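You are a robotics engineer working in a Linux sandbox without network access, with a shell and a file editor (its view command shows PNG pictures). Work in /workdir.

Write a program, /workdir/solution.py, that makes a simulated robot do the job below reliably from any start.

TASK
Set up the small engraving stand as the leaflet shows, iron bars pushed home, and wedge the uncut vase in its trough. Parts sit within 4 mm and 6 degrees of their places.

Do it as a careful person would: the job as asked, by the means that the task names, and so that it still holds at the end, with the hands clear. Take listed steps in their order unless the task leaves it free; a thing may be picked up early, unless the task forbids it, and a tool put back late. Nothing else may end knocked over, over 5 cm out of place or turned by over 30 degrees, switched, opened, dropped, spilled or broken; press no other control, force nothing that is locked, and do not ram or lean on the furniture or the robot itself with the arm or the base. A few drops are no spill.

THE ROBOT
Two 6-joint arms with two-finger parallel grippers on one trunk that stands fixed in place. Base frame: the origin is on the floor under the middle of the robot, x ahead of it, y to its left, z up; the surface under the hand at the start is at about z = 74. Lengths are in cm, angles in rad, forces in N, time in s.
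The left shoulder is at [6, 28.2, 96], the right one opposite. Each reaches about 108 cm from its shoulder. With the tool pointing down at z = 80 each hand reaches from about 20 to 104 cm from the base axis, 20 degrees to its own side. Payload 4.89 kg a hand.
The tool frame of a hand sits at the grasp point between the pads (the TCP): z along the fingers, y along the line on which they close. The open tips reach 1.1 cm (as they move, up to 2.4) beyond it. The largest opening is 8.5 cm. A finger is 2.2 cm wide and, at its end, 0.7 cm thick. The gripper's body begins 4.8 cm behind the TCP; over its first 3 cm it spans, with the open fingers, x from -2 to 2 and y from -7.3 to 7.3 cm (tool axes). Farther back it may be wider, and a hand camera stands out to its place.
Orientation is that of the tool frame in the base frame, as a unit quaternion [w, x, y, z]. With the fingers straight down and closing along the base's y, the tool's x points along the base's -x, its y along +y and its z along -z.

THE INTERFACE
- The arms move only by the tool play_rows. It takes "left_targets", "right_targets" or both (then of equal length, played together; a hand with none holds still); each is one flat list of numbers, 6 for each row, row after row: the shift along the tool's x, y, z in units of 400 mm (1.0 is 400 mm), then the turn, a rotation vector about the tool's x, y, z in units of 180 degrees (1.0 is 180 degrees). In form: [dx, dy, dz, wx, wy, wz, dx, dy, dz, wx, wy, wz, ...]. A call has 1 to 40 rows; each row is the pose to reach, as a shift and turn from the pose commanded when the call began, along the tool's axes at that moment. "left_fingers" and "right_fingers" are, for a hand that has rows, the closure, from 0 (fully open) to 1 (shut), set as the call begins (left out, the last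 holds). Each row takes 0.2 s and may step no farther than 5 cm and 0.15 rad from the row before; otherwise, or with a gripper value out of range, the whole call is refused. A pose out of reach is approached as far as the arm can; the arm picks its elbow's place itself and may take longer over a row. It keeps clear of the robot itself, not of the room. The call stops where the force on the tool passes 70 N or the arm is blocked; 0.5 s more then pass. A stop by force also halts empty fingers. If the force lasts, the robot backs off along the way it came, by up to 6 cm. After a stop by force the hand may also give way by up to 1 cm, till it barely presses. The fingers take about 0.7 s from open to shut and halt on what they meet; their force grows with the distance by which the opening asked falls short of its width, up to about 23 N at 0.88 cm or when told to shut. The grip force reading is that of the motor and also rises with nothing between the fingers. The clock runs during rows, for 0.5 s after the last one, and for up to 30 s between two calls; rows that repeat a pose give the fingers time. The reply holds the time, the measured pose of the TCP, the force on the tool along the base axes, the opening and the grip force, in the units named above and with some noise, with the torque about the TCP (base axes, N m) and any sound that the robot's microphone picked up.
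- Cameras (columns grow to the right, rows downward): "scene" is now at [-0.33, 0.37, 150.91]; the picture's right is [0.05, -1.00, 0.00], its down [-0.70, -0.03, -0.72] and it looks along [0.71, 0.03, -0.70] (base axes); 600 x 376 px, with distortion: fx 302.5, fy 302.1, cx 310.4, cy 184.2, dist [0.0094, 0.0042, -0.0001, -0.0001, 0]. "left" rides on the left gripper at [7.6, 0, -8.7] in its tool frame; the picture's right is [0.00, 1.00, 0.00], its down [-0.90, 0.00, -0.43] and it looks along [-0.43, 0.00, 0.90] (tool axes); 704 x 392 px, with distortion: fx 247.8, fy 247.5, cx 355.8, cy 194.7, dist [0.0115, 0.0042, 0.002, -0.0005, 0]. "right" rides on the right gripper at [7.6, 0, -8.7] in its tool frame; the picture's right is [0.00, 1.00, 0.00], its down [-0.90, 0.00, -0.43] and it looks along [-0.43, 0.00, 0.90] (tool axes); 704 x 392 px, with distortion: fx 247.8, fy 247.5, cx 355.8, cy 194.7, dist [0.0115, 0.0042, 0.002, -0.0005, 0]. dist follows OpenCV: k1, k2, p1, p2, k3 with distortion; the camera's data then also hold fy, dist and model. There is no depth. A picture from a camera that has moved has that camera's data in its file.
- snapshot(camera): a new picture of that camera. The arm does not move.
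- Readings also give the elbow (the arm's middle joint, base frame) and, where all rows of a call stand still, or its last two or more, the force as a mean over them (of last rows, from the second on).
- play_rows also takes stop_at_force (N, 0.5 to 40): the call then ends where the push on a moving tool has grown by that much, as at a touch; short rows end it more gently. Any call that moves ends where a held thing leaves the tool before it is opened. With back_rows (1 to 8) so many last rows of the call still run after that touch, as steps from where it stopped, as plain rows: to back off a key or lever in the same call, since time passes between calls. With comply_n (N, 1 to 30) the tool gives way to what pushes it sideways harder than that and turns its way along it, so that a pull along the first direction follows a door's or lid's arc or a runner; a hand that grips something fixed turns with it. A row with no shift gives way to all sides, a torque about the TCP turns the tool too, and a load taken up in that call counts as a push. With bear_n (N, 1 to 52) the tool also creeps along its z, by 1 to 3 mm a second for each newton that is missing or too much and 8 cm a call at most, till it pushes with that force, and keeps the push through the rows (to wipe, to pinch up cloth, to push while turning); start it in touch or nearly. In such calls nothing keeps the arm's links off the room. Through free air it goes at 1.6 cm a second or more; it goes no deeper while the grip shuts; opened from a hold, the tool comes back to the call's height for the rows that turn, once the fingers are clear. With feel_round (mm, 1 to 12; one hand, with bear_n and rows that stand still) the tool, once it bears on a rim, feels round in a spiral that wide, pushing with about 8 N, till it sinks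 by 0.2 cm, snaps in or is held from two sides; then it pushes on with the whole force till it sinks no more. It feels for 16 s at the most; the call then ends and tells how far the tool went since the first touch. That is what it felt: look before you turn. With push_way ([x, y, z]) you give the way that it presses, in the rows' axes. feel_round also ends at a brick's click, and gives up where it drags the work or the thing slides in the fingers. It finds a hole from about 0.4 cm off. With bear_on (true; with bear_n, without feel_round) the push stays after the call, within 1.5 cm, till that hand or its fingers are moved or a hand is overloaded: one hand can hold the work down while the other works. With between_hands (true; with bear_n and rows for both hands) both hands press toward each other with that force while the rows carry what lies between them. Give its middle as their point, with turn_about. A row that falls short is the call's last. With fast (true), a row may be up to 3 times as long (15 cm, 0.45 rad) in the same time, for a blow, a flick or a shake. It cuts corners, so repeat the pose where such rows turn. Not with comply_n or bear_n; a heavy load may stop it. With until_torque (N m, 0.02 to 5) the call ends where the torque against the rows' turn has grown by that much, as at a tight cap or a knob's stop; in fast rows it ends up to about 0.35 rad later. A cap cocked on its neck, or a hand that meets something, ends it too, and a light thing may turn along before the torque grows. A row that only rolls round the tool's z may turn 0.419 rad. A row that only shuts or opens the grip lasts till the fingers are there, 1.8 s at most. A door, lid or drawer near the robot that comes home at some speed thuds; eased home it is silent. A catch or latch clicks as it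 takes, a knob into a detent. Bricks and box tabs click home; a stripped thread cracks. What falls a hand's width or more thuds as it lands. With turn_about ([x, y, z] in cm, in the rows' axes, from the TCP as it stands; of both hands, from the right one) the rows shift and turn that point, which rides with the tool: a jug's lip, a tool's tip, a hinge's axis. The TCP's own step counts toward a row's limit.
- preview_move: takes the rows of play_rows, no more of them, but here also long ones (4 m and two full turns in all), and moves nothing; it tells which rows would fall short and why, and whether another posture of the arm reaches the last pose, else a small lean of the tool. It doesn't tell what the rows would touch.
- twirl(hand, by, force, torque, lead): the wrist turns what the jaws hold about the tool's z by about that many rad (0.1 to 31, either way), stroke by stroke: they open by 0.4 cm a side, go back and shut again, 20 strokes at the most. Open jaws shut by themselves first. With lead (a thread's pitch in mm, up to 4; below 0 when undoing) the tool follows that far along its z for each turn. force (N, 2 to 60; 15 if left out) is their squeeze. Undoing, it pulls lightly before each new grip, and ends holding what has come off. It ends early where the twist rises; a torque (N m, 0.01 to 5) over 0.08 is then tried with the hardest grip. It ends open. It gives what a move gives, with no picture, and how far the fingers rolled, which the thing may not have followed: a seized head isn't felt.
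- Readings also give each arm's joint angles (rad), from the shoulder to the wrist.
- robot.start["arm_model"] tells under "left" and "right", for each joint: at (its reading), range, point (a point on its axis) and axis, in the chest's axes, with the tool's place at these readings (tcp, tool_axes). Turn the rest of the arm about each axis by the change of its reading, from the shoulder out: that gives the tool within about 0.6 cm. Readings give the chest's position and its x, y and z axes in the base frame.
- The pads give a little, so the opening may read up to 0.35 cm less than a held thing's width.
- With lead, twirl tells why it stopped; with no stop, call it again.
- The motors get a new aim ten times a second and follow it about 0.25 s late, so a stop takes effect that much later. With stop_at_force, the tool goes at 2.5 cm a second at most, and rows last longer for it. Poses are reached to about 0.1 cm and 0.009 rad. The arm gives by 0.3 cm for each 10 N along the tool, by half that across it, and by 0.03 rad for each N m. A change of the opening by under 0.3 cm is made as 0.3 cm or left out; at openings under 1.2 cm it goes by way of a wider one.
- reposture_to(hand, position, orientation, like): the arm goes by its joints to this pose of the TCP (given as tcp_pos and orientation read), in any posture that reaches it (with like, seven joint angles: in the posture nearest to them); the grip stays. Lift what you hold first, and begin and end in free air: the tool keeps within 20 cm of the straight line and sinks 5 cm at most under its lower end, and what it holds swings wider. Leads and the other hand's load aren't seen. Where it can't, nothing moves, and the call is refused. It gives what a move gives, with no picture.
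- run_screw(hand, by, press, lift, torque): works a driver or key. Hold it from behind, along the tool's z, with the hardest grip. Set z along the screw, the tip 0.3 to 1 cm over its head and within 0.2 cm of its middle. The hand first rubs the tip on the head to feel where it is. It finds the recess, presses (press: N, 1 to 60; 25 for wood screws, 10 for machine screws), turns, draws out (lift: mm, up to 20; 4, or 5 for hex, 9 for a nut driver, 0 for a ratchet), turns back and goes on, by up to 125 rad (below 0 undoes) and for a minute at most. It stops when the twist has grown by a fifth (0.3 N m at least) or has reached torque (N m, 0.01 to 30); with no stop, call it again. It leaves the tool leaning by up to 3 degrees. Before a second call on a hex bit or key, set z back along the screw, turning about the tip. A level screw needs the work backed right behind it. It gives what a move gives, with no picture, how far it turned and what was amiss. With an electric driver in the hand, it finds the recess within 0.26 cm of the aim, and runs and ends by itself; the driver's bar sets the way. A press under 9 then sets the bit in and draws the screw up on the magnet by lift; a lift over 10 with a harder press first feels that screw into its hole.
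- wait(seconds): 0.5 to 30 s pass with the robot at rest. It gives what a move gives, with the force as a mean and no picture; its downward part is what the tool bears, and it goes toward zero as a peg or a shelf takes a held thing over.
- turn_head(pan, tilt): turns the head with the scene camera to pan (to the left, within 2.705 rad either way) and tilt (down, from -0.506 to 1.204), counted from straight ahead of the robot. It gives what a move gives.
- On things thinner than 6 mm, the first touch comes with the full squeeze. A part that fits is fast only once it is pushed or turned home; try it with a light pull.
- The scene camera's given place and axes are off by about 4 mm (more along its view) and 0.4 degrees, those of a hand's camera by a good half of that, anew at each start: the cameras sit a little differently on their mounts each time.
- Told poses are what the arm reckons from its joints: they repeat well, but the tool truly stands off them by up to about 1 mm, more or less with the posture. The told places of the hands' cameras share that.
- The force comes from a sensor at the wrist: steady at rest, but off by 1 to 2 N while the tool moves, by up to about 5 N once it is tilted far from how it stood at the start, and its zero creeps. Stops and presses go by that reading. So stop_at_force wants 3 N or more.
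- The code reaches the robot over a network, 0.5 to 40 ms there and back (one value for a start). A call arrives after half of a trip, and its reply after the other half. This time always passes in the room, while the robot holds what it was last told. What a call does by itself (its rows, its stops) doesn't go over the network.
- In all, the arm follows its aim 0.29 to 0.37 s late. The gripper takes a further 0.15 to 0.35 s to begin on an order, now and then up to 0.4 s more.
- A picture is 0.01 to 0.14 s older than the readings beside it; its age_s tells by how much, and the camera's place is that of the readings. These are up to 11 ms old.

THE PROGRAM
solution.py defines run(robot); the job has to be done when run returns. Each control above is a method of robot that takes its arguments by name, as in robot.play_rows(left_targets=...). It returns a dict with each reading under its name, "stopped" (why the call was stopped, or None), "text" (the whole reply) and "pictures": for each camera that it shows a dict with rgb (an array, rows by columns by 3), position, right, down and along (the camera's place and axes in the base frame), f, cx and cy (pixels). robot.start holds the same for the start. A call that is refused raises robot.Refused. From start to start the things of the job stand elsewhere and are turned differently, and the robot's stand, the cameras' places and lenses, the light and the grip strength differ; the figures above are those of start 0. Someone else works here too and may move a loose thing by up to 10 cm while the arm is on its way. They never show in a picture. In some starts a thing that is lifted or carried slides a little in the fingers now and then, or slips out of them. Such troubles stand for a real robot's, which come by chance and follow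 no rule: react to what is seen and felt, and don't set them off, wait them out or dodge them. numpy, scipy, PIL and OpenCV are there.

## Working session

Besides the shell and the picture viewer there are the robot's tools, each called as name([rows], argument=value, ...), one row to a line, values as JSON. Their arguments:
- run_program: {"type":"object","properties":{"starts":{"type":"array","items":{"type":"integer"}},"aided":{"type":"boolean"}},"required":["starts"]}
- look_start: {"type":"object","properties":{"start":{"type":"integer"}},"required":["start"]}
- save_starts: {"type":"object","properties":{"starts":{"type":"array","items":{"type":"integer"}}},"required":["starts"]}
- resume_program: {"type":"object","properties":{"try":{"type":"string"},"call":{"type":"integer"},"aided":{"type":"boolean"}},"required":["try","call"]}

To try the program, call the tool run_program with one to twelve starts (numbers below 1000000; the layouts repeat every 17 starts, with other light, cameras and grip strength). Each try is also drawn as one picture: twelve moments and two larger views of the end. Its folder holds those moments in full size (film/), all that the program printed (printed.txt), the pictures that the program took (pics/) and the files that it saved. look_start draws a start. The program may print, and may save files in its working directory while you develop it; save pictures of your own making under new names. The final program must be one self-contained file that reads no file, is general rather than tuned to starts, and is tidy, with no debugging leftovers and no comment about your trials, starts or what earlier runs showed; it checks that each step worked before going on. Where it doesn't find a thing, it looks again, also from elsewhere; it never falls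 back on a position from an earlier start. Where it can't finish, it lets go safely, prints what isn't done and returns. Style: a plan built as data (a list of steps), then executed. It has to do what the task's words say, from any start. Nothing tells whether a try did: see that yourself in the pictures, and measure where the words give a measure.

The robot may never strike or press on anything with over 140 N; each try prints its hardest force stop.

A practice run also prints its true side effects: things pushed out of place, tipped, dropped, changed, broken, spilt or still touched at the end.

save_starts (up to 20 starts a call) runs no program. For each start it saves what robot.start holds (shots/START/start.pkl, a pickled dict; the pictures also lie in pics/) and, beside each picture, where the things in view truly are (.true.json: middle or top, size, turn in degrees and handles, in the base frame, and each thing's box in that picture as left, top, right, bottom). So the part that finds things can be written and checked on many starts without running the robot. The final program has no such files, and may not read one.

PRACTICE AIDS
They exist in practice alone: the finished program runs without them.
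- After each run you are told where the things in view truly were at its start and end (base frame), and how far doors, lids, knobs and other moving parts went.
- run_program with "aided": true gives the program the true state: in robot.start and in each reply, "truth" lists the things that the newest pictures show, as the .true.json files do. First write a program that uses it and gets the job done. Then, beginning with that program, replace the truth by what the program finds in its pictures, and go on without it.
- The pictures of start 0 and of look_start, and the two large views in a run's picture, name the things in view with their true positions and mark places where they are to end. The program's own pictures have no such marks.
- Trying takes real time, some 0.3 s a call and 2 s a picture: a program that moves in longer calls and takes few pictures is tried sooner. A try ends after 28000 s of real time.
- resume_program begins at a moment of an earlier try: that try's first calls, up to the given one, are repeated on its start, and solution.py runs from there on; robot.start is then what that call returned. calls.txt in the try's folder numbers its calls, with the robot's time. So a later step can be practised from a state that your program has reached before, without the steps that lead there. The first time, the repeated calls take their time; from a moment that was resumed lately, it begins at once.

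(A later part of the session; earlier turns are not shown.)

View /tmp/m0.png

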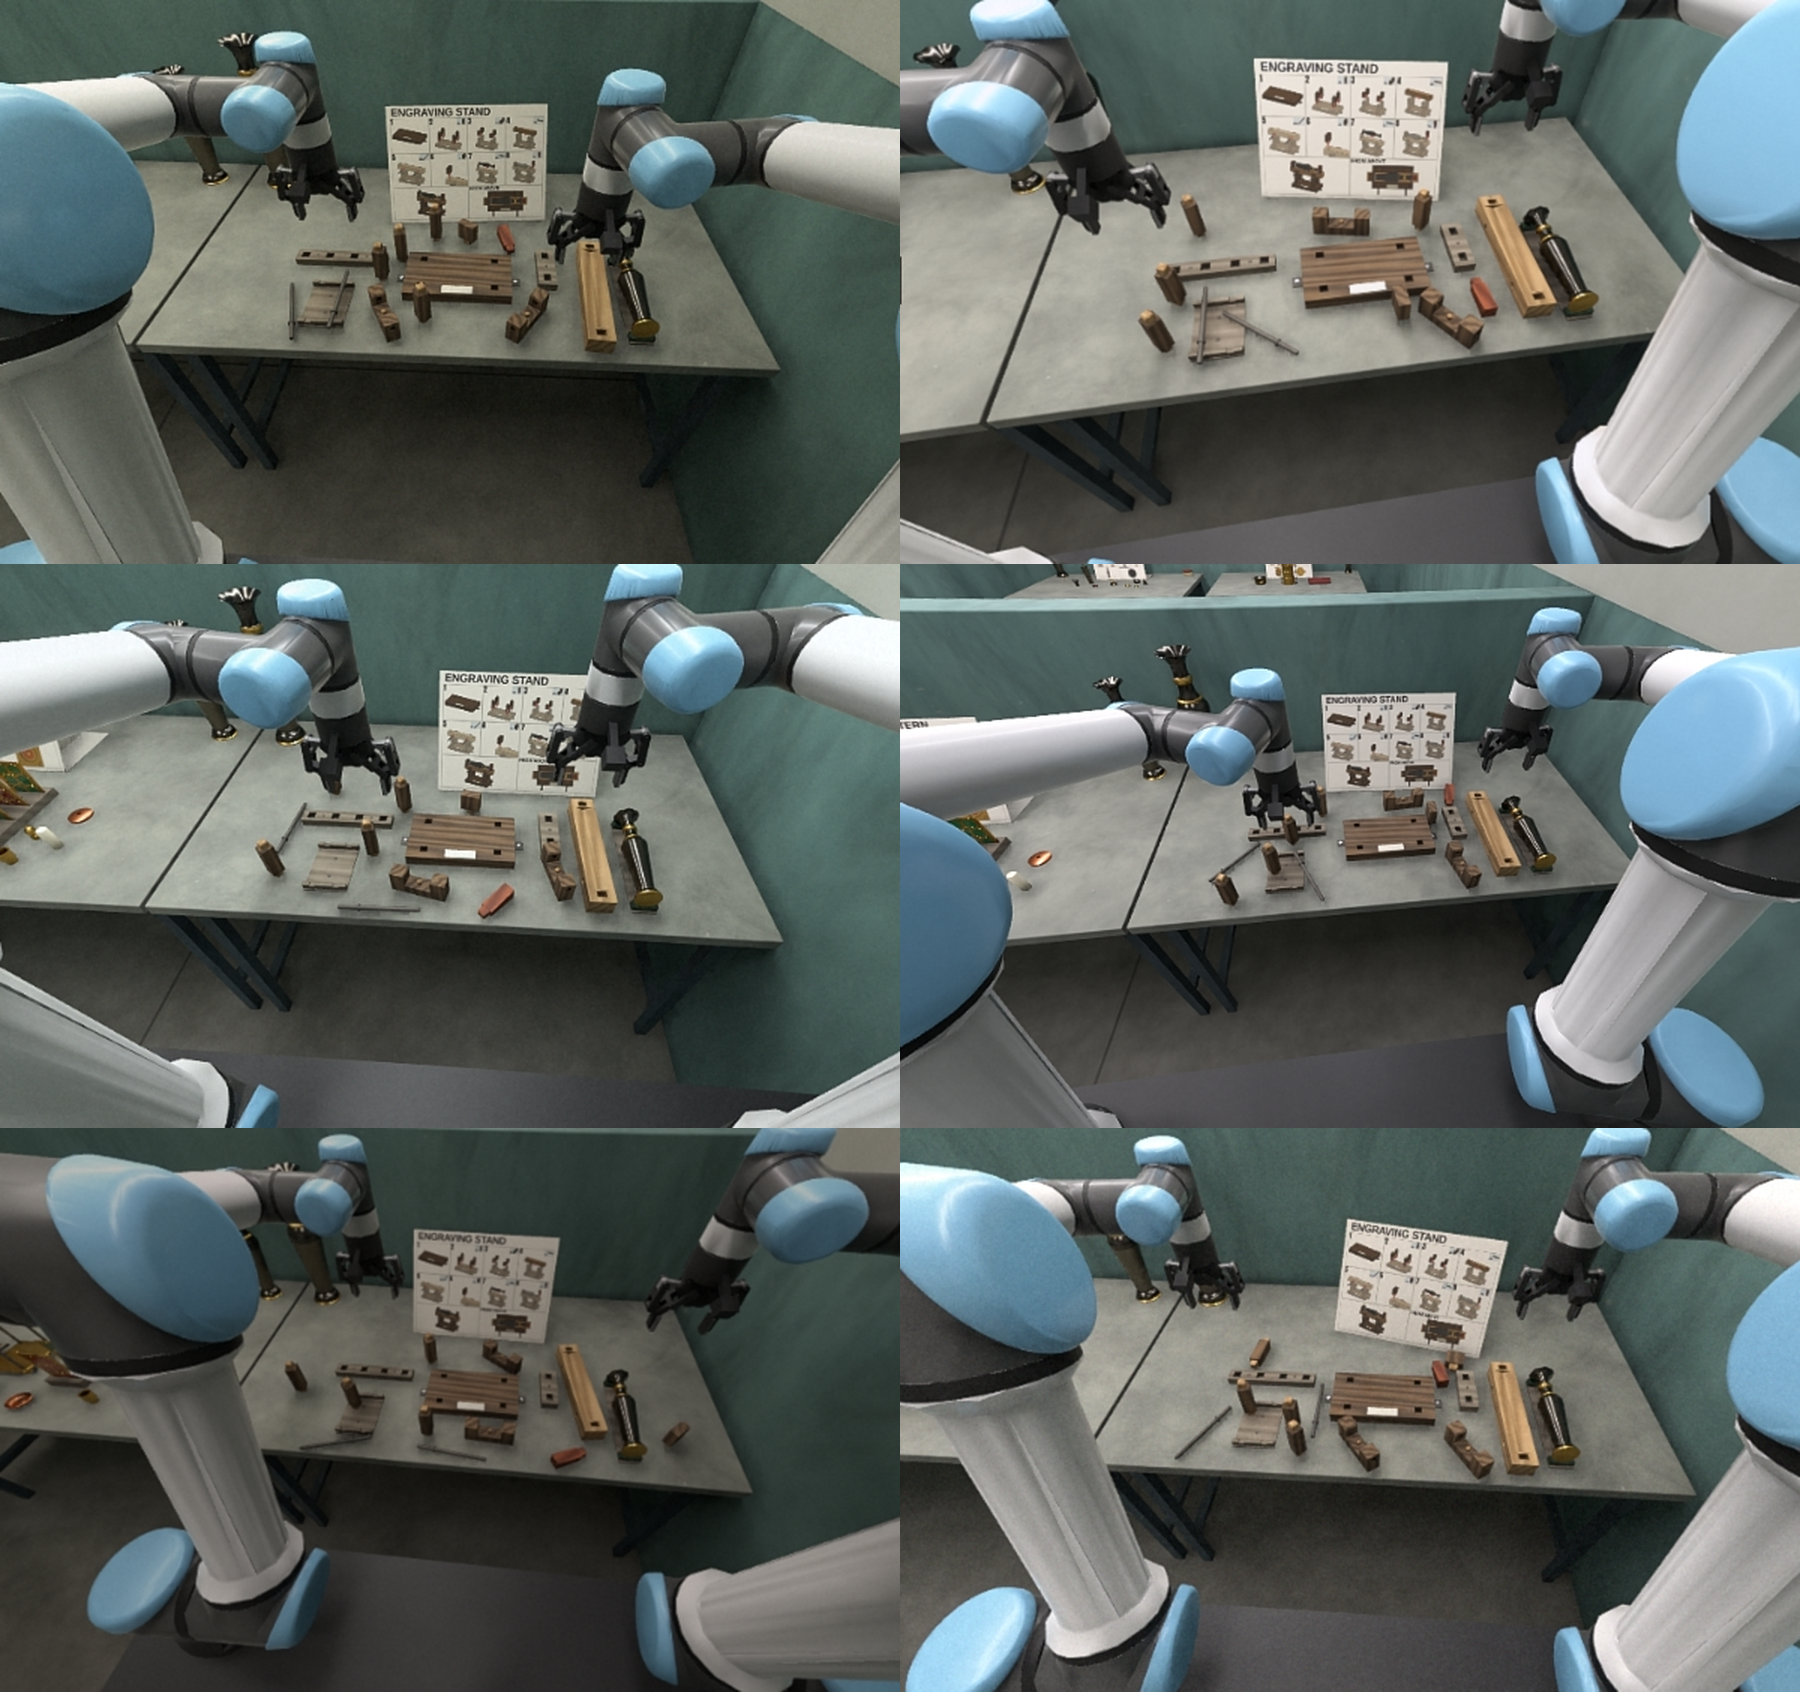

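View /tmp/m1.png

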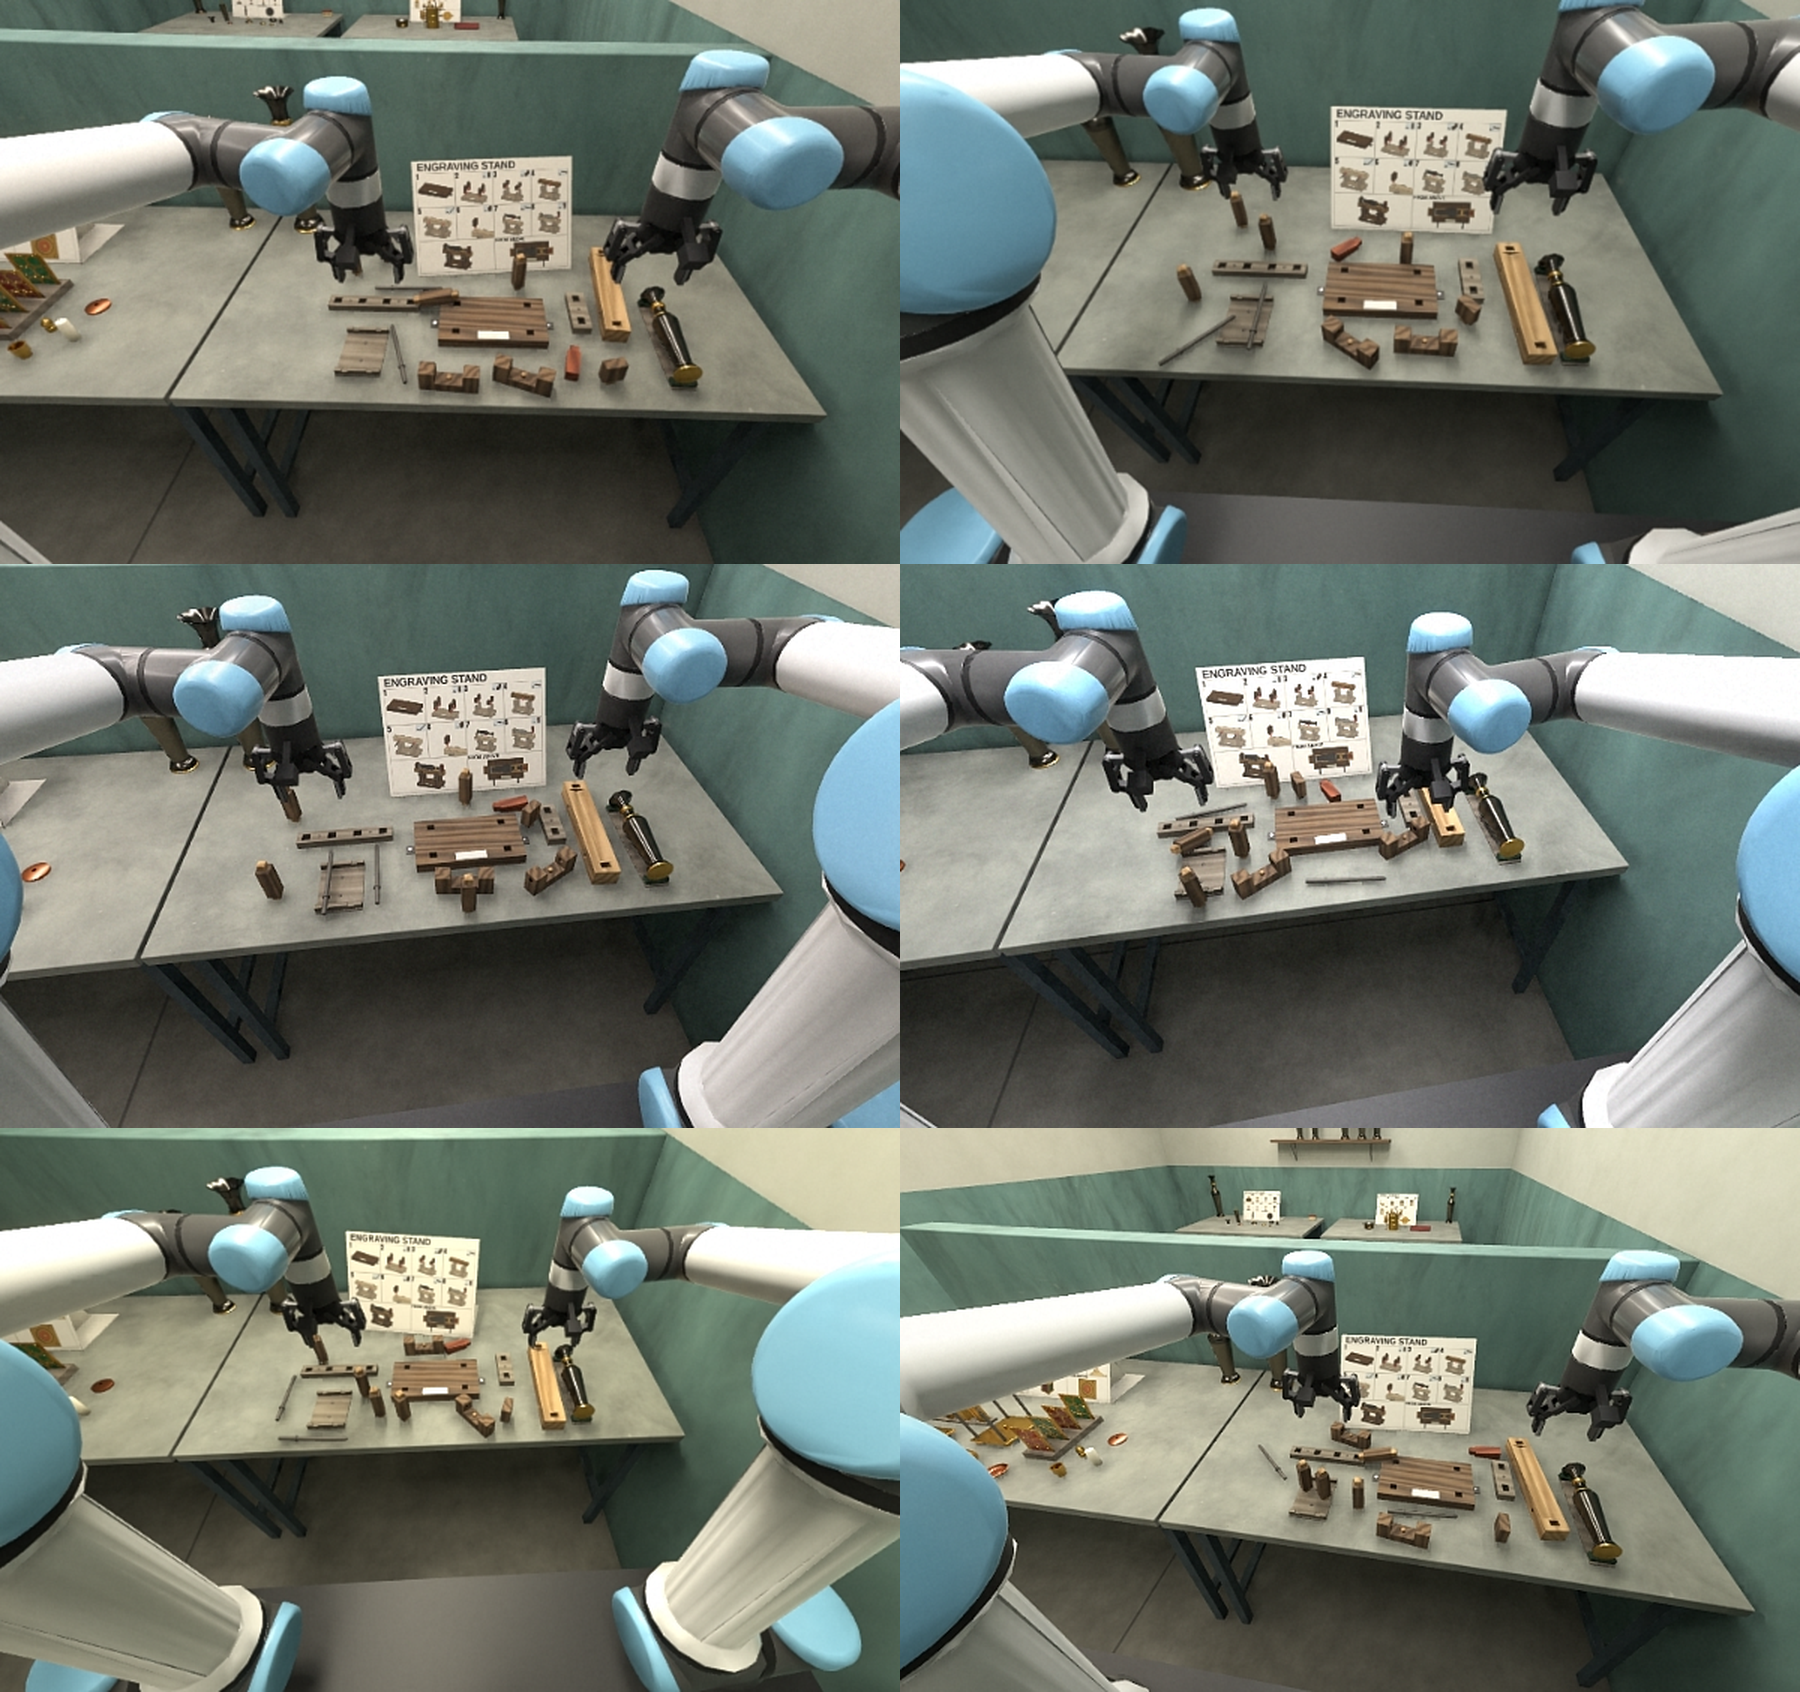

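View /tmp/m2.png

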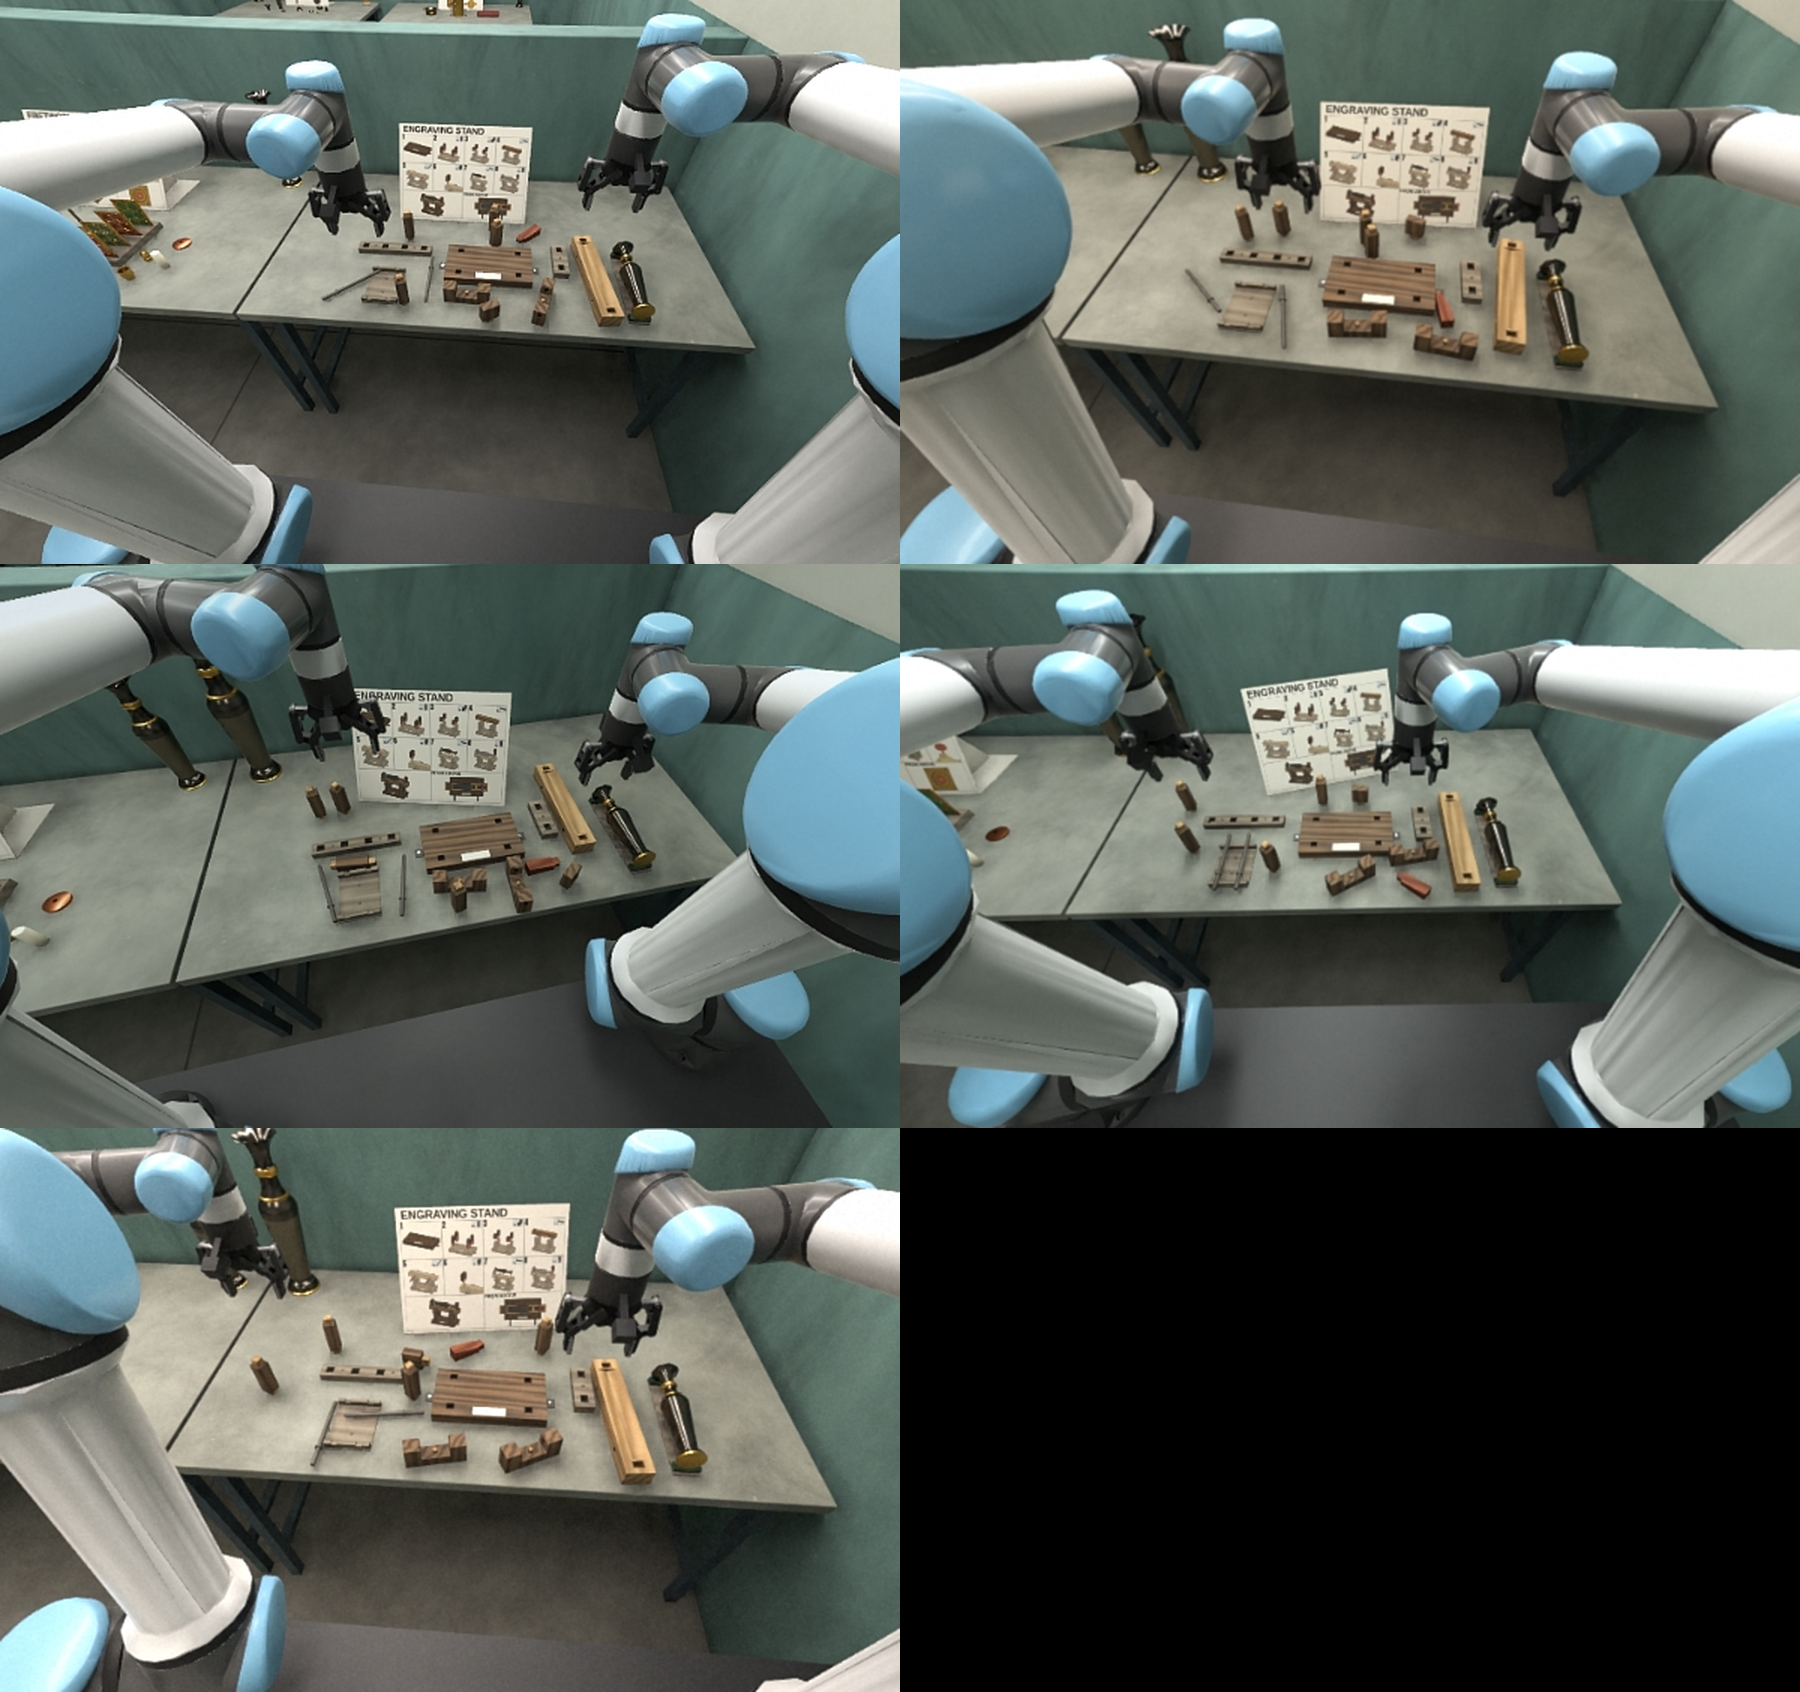

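```bash
cd /workdir; python3 -c "
import json,glob
for s in range(17):
    seen={}
    for c in ['scene','left','right']:
        for t in json.load(open(f'shots/{s}/pics/000_{c}.true.json'))['things']:
            k=(t['name'],tuple(t.get('centre',t.get('top',[]))))
            seen[k]=t
    print('==',s,' | '.join('%s %.0f,%.0f,%.1f y%d t%d'%(k[0].split()[-1][:5],*k[1],v['yaw'],v['tilt']) for k,v in sorted(seen.items())))
"
python3 -c "
import cv2,scipy,numpy,PIL;print(cv2.__version__,scipy.__version__,numpy.__version__)"; pip list 2>/dev/null | head -30; free -g; which gcc g++
```

```text
== 0 cleat 91,3,77.3 y145 t0 | beare 64,20,76.7 y-63 t0 | beare 64,-11,76.7 y56 t0 | bar 65,42,74.7 y-72 t1 | bar 68,31,76.0 y-90 t0 | leg 64,12,79.6 y122 t0 | leg 76,23,79.6 y86 t0 | leg 83,19,79.6 y101 t0 | leg 92,12,79.6 y-1 t0 | plank 72,-26,76.1 y-4 t0 | vase 72,-34,77.9 y-90 t90 | wedge 91,-7,75.4 y15 t90
== 1 cleat 50,-16,77.3 y94 t0 | beare 47,-24,76.7 y-53 t0 | beare 75,-7,76.7 y-12 t0 | bar 50,11,74.9 y-39 t1 | bar 53,22,76.0 y-90 t0 | leafl 95,-12,87.3 y-101 t0 | leg 49,28,79.6 y132 t0 | leg 60,27,79.6 y157 t0 | leg 73,-24,79.6 y-50 t0 | leg 78,24,79.6 y23 t0 | plank 62,-42,76.1 y0 t0 | vase 58,-50,77.9 y-90 t90 | wedge 52,-32,75.4 y-178 t90
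== 2 cleat 78,3,77.3 y-12 t0 | beare 52,13,76.7 y167 t0 | beare 58,-17,76.7 y105 t0 | bar 47,21,74.7 y-178 t1 | bar 69,47,74.7 y-94 t1 | leg 55,46,79.6 y-126 t0 | leg 62,26,79.6 y106 t0 | leg 77,20,79.6 y134 t0 | leg 82,40,79.6 y167 t0 | plank 64,-25,76.1 y1 t0 | vase 62,-34,77.9 y-90 t90 | wedge 50,-3,75.4 y137 t90
== 3 cleat 78,-29,77.3 y-93 t0 | beare 58,-33,76.7 y103 t0 | beare 86,-22,76.7 y3 t0 | bar 60,8,75.2 y115 t6 | bar 67,28,74.7 y-133 t1 | leg 54,27,79.6 y-113 t0 | leg 62,17,80.1 y-145 t0 | leg 73,12,79.6 y-51 t0 | leg 84,4,79.6 y-169 t0 | plank 70,-45,76.1 y-2 t0 | vase 68,-54,77.9 y-90 t90 | wedge 88,-38,75.4 y-15 t90
== 4 cleat 51,-45,77.3 y40 t0 | beare 48,-0,76.7 y-4 t0 | beare 75,-2,76.7 y-36 t0 | bar 43,8,74.7 y174 t1 | bar 43,38,74.7 y16 t1 | leafl 95,5,87.3 y-91 t0 | leg 48,15,79.6 y179 t0 | leg 54,36,80.1 y48 t0 | leg 59,52,79.6 y13 t0 | leg 74,18,79.6 y-56 t0 | plank 66,-24,76.1 y9 t0 | vase 58,-34,77.9 y-90 t90 | wedge 44,-20,75.4 y-63 t90
== 5 cleat 81,-19,75.2 y159 t90 | beare 51,-19,76.7 y122 t0 | beare 52,5,76.7 y-54 t0 | bar 54,41,74.7 y62 t1 | bar 63,16,74.7 y-90 t1 | leafl 98,-8,87.3 y-103 t0 | vase 108,56,94.0 y-90 t0 | leg 50,18,79.6 y133 t0 | leg 56,20,79.6 y85 t0 | leg 60,32,80.1 y-164 t0 | leg 81,34,75.4 y173 t90 | plank 63,-30,76.1 y0 t0 | vase 62,-40,77.9 y-90 t90 | wedge 76,-14,75.4 y-171 t90
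== 6 cleat 56,-29,77.3 y-168 t0 | beare 54,4,76.7 y-4 t0 | beare 55,-11,76.7 y-19 t0 | bar 62,16,74.7 y-73 t22 | bar 84,16,74.7 y-178 t1 | leg 77,9,78.0 y90 t77 | leg 85,-12,79.6 y106 t0 | leg 89,31,79.6 y-70 t0 | leg 95,24,79.6 y168 t0 | plank 83,-34,76.1 y-5 t0 | vase 68,-44,77.9 y-90 t90 | wedge 60,-22,75.4 y-14 t90
== 7 cleat 54,-19,77.3 y-51 t0 | beare 46,6,76.7 y146 t0 | beare 47,-9,76.7 y178 t0 | bar 47,38,74.9 y-135 t1 | bar 53,26,76.0 y-90 t0 | leg 58,42,79.6 y113 t0 | leg 70,-6,79.6 y-91 t0 | leg 75,28,79.6 y-177 t0 | leg 83,37,79.6 y15 t0 | plank 60,-31,76.1 y2 t0 | vase 58,-40,77.9 y-90 t90 | wedge 75,9,75.4 y138 t90
== 8 cleat 77,-26,77.3 y43 t0 | beare 59,-8,76.7 y-6 t0 | beare 59,-27,76.7 y31 t0 | bar 63,22,76.0 y-90 t0 | bar 65,11,74.7 y-88 t1 | leg 53,-8,79.6 y0 t0 | leg 61,32,79.6 y-6 t0 | leg 85,32,79.6 y158 t0 | leg 86,-11,79.6 y-116 t0 | plank 72,-39,76.1 y-3 t0 | vase 68,-50,77.9 y-90 t90 | wedge 84,-22,75.4 y-88 t90
== 9 cleat 90,1,77.3 y108 t0 | beare 63,11,76.7 y31 t0 | beare 69,-22,76.7 y-154 t0 | bar 60,-7,74.7 y174 t1 | bar 87,23,74.7 y-169 t1 | leg 59,24,79.6 y-62 t0 | leg 71,15,79.6 y75 t0 | leg 76,26,76.7 y-180 t75 | leg 91,8,79.6 y161 t0 | plank 82,-33,76.1 y1 t0 | vase 72,-44,77.9 y-90 t90 | wedge 90,-7,75.4 y18 t90
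== 10 cleat 57,-14,77.3 y71 t0 | beare 57,-6,76.7 y128 t0 | beare 86,9,76.7 y-178 t0 | bar 53,37,74.7 y178 t1 | bar 68,48,74.7 y-90 t1 | leg 58,13,79.6 y-48 t0 | leg 60,20,79.6 y100 t0 | leg 67,25,79.6 y120 t0 | leg 82,40,79.6 y106 t0 | plank 68,-27,76.1 y-2 t0 | vase 68,-34,77.9 y-90 t90 | wedge 87,-2,75.4 y124 t90
== 11 cleat 53,-23,77.3 y85 t0 | beare 50,-0,76.7 y172 t0 | beare 80,18,76.7 y-16 t0 | bar 56,-4,74.7 y-176 t1 | bar 68,40,74.7 y-43 t1 | leg 56,12,79.6 y99 t0 | leg 57,21,80.1 y43 t0 | leg 59,27,80.1 y-138 t0 | leg 72,9,77.9 y90 t78 | plank 70,-33,76.1 y-174 t0 | vase 62,-44,77.9 y-90 t90 | wedge 81,-22,75.4 y88 t90
== 12 cleat 58,-1,77.3 y-151 t0 | beare 63,-15,76.7 y74 t0 | beare 64,6,76.7 y178 t0 | bar 66,38,74.9 y-138 t1 | bar 71,17,74.7 y92 t1 | leg 61,22,79.6 y-158 t0 | leg 86,-2,79.6 y47 t0 | leg 88,26,79.6 y-172 t0 | leg 93,-1,79.6 y165 t0 | plank 74,-30,76.1 y7 t0 | vase 72,-40,77.9 y-90 t90 | wedge 92,-12,75.4 y-48 t90
== 13 cleat 85,-2,77.3 y158 t0 | beare 51,-10,76.7 y-7 t0 | beare 54,9,76.7 y-174 t0 | bar 56,26,74.7 y105 t1 | bar 61,46,74.7 y-43 t1 | leg 76,8,79.6 y-154 t0 | leg 79,41,79.6 y-53 t0 | leg 81,10,79.6 y-166 t0 | leg 82,32,79.6 y-31 t0 | plank 67,-24,76.1 y-6 t0 | vase 62,-34,77.9 y-90 t90 | wedge 61,-10,75.4 y101 t90
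== 14 cleat 40,-35,77.3 y-142 t0 | beare 41,-23,76.7 y87 t0 | beare 44,-10,76.7 y-9 t0 | bar 48,4,74.7 y-97 t1 | bar 49,22,74.7 y-76 t1 | leafl 83,-9,87.3 y-104 t0 | leg 39,-8,79.6 y15 t0 | leg 56,15,75.4 y-6 t90 | leg 75,24,79.6 y-172 t0 | leg 75,17,79.6 y46 t0 | plank 64,-42,76.1 y0 t0 | vase 52,-54,77.9 y-90 t90 | wedge 46,-31,75.4 y-85 t90
== 15 cleat 74,1,77.3 y174 t0 | beare 47,4,76.7 y30 t0 | beare 54,-12,76.7 y10 t0 | bar 53,31,76.0 y-90 t0 | bar 53,37,76.0 y-90 t0 | leg 51,23,79.6 y48 t0 | leg 57,45,79.6 y47 t0 | leg 73,50,79.6 y17 t0 | leg 74,12,79.6 y0 t0 | plank 59,-24,76.1 y-1 t0 | vase 58,-34,77.9 y-90 t90 | wedge 45,-12,75.4 y-131 t90
== 16 cleat 76,18,76.4 y-10 t90 | beare 50,10,76.7 y12 t0 | beare 51,-9,76.7 y27 t0 | bar 55,35,74.7 y-90 t1 | bar 60,23,74.9 y9 t2 | vase 108,56,94.0 y-90 t0 | leg 65,50,79.6 y-25 t0 | leg 66,17,79.6 y-133 t0 | leg 80,39,79.6 y102 t0 | leg 83,-12,79.6 y53 t0 | plank 62,-28,76.1 y5 t0 | vase 62,-40,77.9 y-90 t90 | wedge 82,6,75.4 y38 t90
4.12.0 1.16.1 2.3.5
               total        used        free      shared  buff/cache   available
Mem:               3           0           3           0           0           3
Swap:              0           0           0which: no gcc in (/usr/local/sbin:/usr/local/bin:/usr/sbin:/usr/bin:/sbin:/bin)
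which: no g++ in (/usr/local/sbin:/usr/local/bin:/usr/sbin:/usr/bin:/sbin:/bin)
```

```bash
mkdir -p /workdir/dev; cd /workdir; cat > dev/base.py <<'EOF'
import numpy as np, cv2, pickle, os, math
from scipy.spatial.transform import Rotation as Rot
def q2R(q): return Rot.from_quat([q[1],q[2],q[3],q[0]]).as_matrix()
def Rz(a): return Rot.from_rotvec([0,0,a]).as_matrix()
def Ry(a): return Rot.from_rotvec([0,a,0]).as_matrix()
def Rx(a): return Rot.from_rotvec([a,0,0]).as_matrix()
DOWN=np.diag([-1.,1,-1])
CAM=np.array([7.6,0,-8.7])
class B:
    def __init__(s,robot):
        s.r=robot; s.last=robot.start; s.n=0; s.pics=[]
    def pose(s,h): return np.array(s.last[h+'_tcp_pos'],float), q2R(s.last[h+'_orientation'])
    def move(s,h,p,R,fingers=None,step=4.5,**kw):
        for it in range(4):
            p0,R0=s.pose(h)
            d=R0.T@(np.array(p,float)-p0); w=Rot.from_matrix(R0.T@R).as_rotvec()
            n=max(1,int(np.ceil(max(np.linalg.norm(d)/step,np.linalg.norm(w)/0.14))))
            rows=[]
            for i in range(1,min(n,40)+1): rows+=list(d*i/n/40)+list(w*i/n/np.pi)
            a={h+'_targets':[float(x) for x in rows]}
            if fingers is not None: a[h+'_fingers']=fingers
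            s.last=s.r.play_rows(**a,**kw)
            if n<=40 or s.last['stopped']: break
        p0,R0=s.pose(h)
        print('move',h,np.round(p,2),'err',np.round(p0-p,2),np.round(Rot.from_matrix(R0.T@R).magnitude(),3),s.last['stopped'],'F',s.last[h+'_ft_force'],'gap',s.last[h+'_finger_gap'],'j',s.last[h+'_joint angles'])
        return s.last
    def snap(s,c):
        r=s.r.snapshot(camera=c); s.pics.append((c,r['pictures'][c],r.get('truth'),{k:v for k,v in r.items() if k!='pictures'})); return r['pictures'][c]
    def save(s): pickle.dump(s.pics,open('pics.pkl','wb'))
    def camlook(s,h,target,dist,R):
        along=R@np.array([-0.432,0,0.902])
        c=np.array(target)-along*dist
        return s.move(h,c-R@CAM,R)
EOF
cat > dev/e1.py <<'EOF'
def run(robot):
    b=B(robot)
    print(os.getcwd(), os.listdir('.'))
    print([t for t in robot.start['truth']][:2] if 'truth' in robot.start else None)
    c=np.array([94.7,-11.9,87.3])
    yaw=np.radians(-11)
    R=Rz(yaw)@Ry(np.radians(-40))@DOWN
    b.move('right',[55,-20,108],R)
    print(b.last['text'], list(b.last.keys()), list(b.last['pictures']))
    u=Rz(yaw)@np.array([0,1,0]); f=Rz(yaw)@np.array([1,0,0])
    b.camlook('right',c+np.array([0,0,5])-3*f,30,R); b.snap('right')
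    for dz,dx in [(10,-1),(4,-3),(-2,-6)]:
        for du in [-10,0,10]:
            b.camlook('right',c+np.array([0,0,dz])+du*u+dx*f,19,R); b.snap('right')
    print(b.pics[-1][3]['text'])
    b.save()
EOF
cat dev/base.py dev/e1.py > solution.py
```

```text
(no output)
```

run_program(starts=[1], aided=true)

```text
start 1: the program ran to its end; ended at 19 s after 21 calls; force stops 0; side effects: none; picture: runs/003_start1/film.png
truly, at the start (base frame, cm): stand leg middle [49.4, 28.2, 79.6], turned 132.0 degrees; stand leg middle [73.2, -24.5, 79.6], turned -50.0 degrees; stand leg middle [59.8, 27.0, 79.6], turned 157.0 degrees; stand leg middle [78.4, 24.3, 79.6], turned 23.0 degrees; cross bearer middle [75.3, -7.1, 76.7], turned -12.0 degrees; cross bearer middle [46.8, -24.1, 76.7], turned -53.0 degrees; trough plank middle [61.6, -41.5, 76.1], turned 0.0 degrees; iron bar middle [52.8, 21.6, 76.0], turned -90.0 degrees; iron bar middle [49.9, 11.4, 74.9], turned -39.0 degrees; cleat middle [50.4, -15.5, 77.3], turned 94.0 degrees; uncut vase middle [57.5, -49.5, 77.9], turned -90.0 degrees; wedge middle [51.9, -32.2, 75.4], turned -178.0 degrees; leaflet middle [94.7, -11.9, 87.3], turned -101.0 degrees
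truly, at the end (base frame, cm): stand leg middle [49.4, 28.2, 79.6], turned 132.0 degrees; stand leg middle [73.2, -24.5, 79.6], turned -50.0 degrees; stand leg middle [59.8, 27.0, 79.6], turned 157.0 degrees; stand leg middle [78.4, 24.3, 79.6], turned 23.0 degrees; cross bearer middle [75.3, -7.1, 76.7], turned -12.0 degrees; cross bearer middle [46.8, -24.1, 76.7], turned -53.0 degrees; iron bar middle [52.8, 21.6, 76.0], turned -90.0 degrees; iron bar middle [49.9, 11.4, 74.9], turned -39.0 degrees; cleat middle [50.4, -15.5, 77.3], turned 94.0 degrees; uncut vase middle [57.5, -49.5, 77.9], turned -90.0 degrees; leaflet middle [94.7, -11.9, 87.3], turned -101.0 degrees
47, 0.054, 0.0, 1.864, 1.918, 1.571, 0.049]
left_elbow: [8.29, 41.2, 138.41]
right_tcp_pos: [54.91, -19.97, 108.02]
right_orientation: [0.341, 0.09, 0.935, -0.033]
right_ft_force: [0.1, -0.7, 1.0]
right_wrist_torque: [0.07, 0.04, 0.07]
right_finger_gap: 8.53
right_grasp_force: 0.0
right_joint angles: [0.314, -0.077, 0.0, 2.119, 2.677, 1.89, 0.401]
right_elbow: [2.7, -42.3, 138.42]
right joints allow a turn about the tool's z of: [2.618, -3.316]
chest position: [-0.01, -0.0, 96.01]
chest axes: [[1.0, 0.0, 0.0], [0.0, 1.0, 0.0], [0.0, 0.0, 1.0]]
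head pan, tilt: [-0.152, 0.88] ['stopped', 'text', 'time', 'left_tcp_pos', 'left_orientation', 'left_ft_force', 'left_wrist_torque', 'left_finger_gap', 'left_grasp_force', 'left_joint angles', 'left_elbow', 'right_tcp_pos', 'right_orientation', 'right_ft_force', 'right_wrist_torque', 'right_finger_gap', 'right_grasp_force', 'right_joint angles', 'right_elbow', "right joints allow a turn about the tool's z of", 'chest position', 'chest axes', 'head pan, tilt', 'truth', 'pictures'] []
move right [ 76.14  -8.29 102.92] err [ 0.12 -0.03 -0.13] 0.003 None F [-0.2, -0.7, 1.2] gap 8.53 j [0.386, 0.525, 0.0, 1.501, 2.641, 1.932, 0.463]
move right [ 86.03 -20.4  103.37] err [-0.02 -0.04  0.07] 0.005 None F [0.1, -0.7, 1.0] gap 8.53 j [0.168, 0.599, 0.0, 1.37, 2.628, 1.796, 0.279]
move right [ 87.94 -10.59 103.37] err [-0.02  0.03 -0.04] 0.003 None F [0.2, -0.5, 1.1] gap 8.53 j [0.297, 0.731, 0.0, 1.145, 2.513, 1.878, 0.386]
move right [ 89.85  -0.77 103.37] err [ 0.02 -0.    0.02] 0.001 None F [-0.1, -0.7, 1.2] gap 8.53 j [0.407, 0.909, 0.0, 0.813, 2.328, 1.943, 0.48]
move right [ 84.07 -20.02  97.37] err [-0.03  0.11 -0.05] 0.004 None F [0.1, -0.3, 1.1] gap 8.53 j [0.18, 0.63, 0.0, 1.494, 2.787, 1.806, 0.295]
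move right [ 85.97 -10.2   97.37] err [ 0.08 -0.11 -0.03] 0.001 None F [-0.1, -0.5, 1.2] gap 8.53 j [0.309, 0.749, 0.0, 1.276, 2.662, 1.885, 0.396]
move right [87.88 -0.39 97.37] err [-0.12  0.02  0.05] 0.003 None F [-0.2, -0.5, 1.3] gap 8.53 j [0.424, 0.904, 0.0, 0.977, 2.48, 1.955, 0.497]
move right [ 81.12 -19.45  91.37] err [ 0.13 -0.05 -0.09] 0.005 None F [-0.2, -0.4, 1.4] gap 8.53 j [0.194, 0.667, 0.0, 1.623, 2.955, 1.812, 0.3]
move right [83.03 -9.63 91.37] err [0.   0.05 0.01] 0.004 None F [0.0, -0.7, 1.3] gap 8.53 j [0.332, 0.771, 0.0, 1.407, 2.805, 1.899, 0.415]
move right [84.94  0.18 91.37] err [-0.02 -0.03  0.05] 0.004 None F [0.1, -0.7, 1.3] gap 8.53 j [0.445, 0.911, 0.0, 1.126, 2.627, 1.963, 0.515]
taken
```

```bash
cd /workdir; ls -R runs/003_start1 | head -60; head -c 1500 runs/003_start1/printed.txt; cat runs/003_start1/calls.txt | head
```

```text
runs/003_start1:
calls.txt
film
film.png
pics
pics.pkl
printed.txt
solution.py

runs/003_start1/film:
00_0s.png
01_0s.png
02_6s.png
03_6s.png
04_6s.png
05_11s.png
06_11s.png
07_16s.png
08_16s.png
09_16s.png
10_19s.png
11_19s.png

runs/003_start1/pics:
000_left.json
000_left.png
000_right.json
000_right.png
000_scene.json
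000_scene.png
003_right.json
003_right.png
006_right.json
006_right.png
008_right.json
008_right.png
010_right.json
010_right.png
013_right.json
013_right.png
015_right.json
015_right.png
017_right.json
017_right.png
020_right.json
020_right.png
022_right.json
022_right.png
024_right.json
024_right.png
/workdir/runs/003_start1 ['.link', 'solution.py', 'printed.txt', 'pics']
[{'name': 'stand leg', 'centre': [49.4, 28.2, 79.6], 'size': [2.8, 2.8, 11.2], 'yaw': 132.0, 'tilt': 0, 'foot_top_z': [74.0, 85.2]}, {'name': 'stand leg', 'centre': [73.2, -24.5, 79.6], 'size': [2.8, 2.8, 11.2], 'yaw': -50.0, 'tilt': 0, 'foot_top_z': [74.0, 85.2]}]
move right [ 55 -20 108] err [-0.09  0.03  0.02] 0.001 None F [0.1, -0.7, 1.0] gap 8.53 j [0.314, -0.077, 0.0, 2.119, 2.677, 1.89, 0.401]
time: 2.0
left_tcp_pos: [54.48, 26.3, 100.88]
left_orientation: [0.0, 0.0, 1.0, 0.0]
left_ft_force: [-0.7, -0.5, -0.5]
left_wrist_torque: [0.06, -0.1, 0.0]
left_finger_gap: 8.53
left_grasp_force: 0.0
left_joint angles: [0.047, 0.054, 0.0, 1.864, 1.918, 1.571, 0.049]
left_elbow: [8.29, 41.2, 138.41]
right_tcp_pos: [54.91, -19.97, 108.02]
right_orientation: [0.341, 0.09, 0.935, -0.033]
right_ft_force: [0.1, -0.7, 1.0]
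right_wrist_torque: [0.07, 0.04, 0.07]
right_finger_gap: 8.53
right_grasp_force: 0.0
right_joint angles: [0.314, -0.077, 0.0, 2.119, 2.677, 1.89, 0.401]
right_elbow: [2.7, -42.3, 138.42]
right joints allow a turn about the tool's z of: [2.618, -3.316]
chest position: [-0.01, -0.0, 96.01]
chest axes: [[1.0, 0.0, 0.0], [0.0, 1.0, 0.0], [0.0, 0.0, 1.0]]
head pan, tilt: [-0.152, 0.88] ['stopped', 'text', 'time', 'left_tcp_pos', 'left_orientation', 'left_ft_force', 'left_wrist_torque', 'left_finger_gap', 'left_grasp_force', 'left_joint angles', 'left_elbow', 'right_tcp_pos', 'right_orientation', 'righ1 2.0 s play_rows
2 4.0 s play_rows
3 4.0 s snapshot
4 5.5 s play_rows
5 5.6 s snapshot
6 6.9 s play_rows
7 6.9 s snapshot
8 8.2 s play_rows
9 8.2 s snapshot
10 10.8 s play_rows
```

```bash
cd /workdir; python3 -c "
from PIL import Image
im=Image.open('runs/003_start1/pics/003_right.png').rotate(180); im.resize((1408,784),Image.LANCZOS).save('/tmp/a.png')
W=Image.new('RGB',(1800,1200))
import glob
fs=sorted(glob.glob('runs/003_start1/pics/0*_right.png'))[2:]
for i,f in enumerate(fs):
    im=Image.open(f).rotate(180).crop((152,125,552,392)).resize((600,400),Image.LANCZOS)
    W.paste(im,((2-i%3)*600,(i//3)*400))
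W.save('/tmp/b.png')
"
```

```text
(no output)
```

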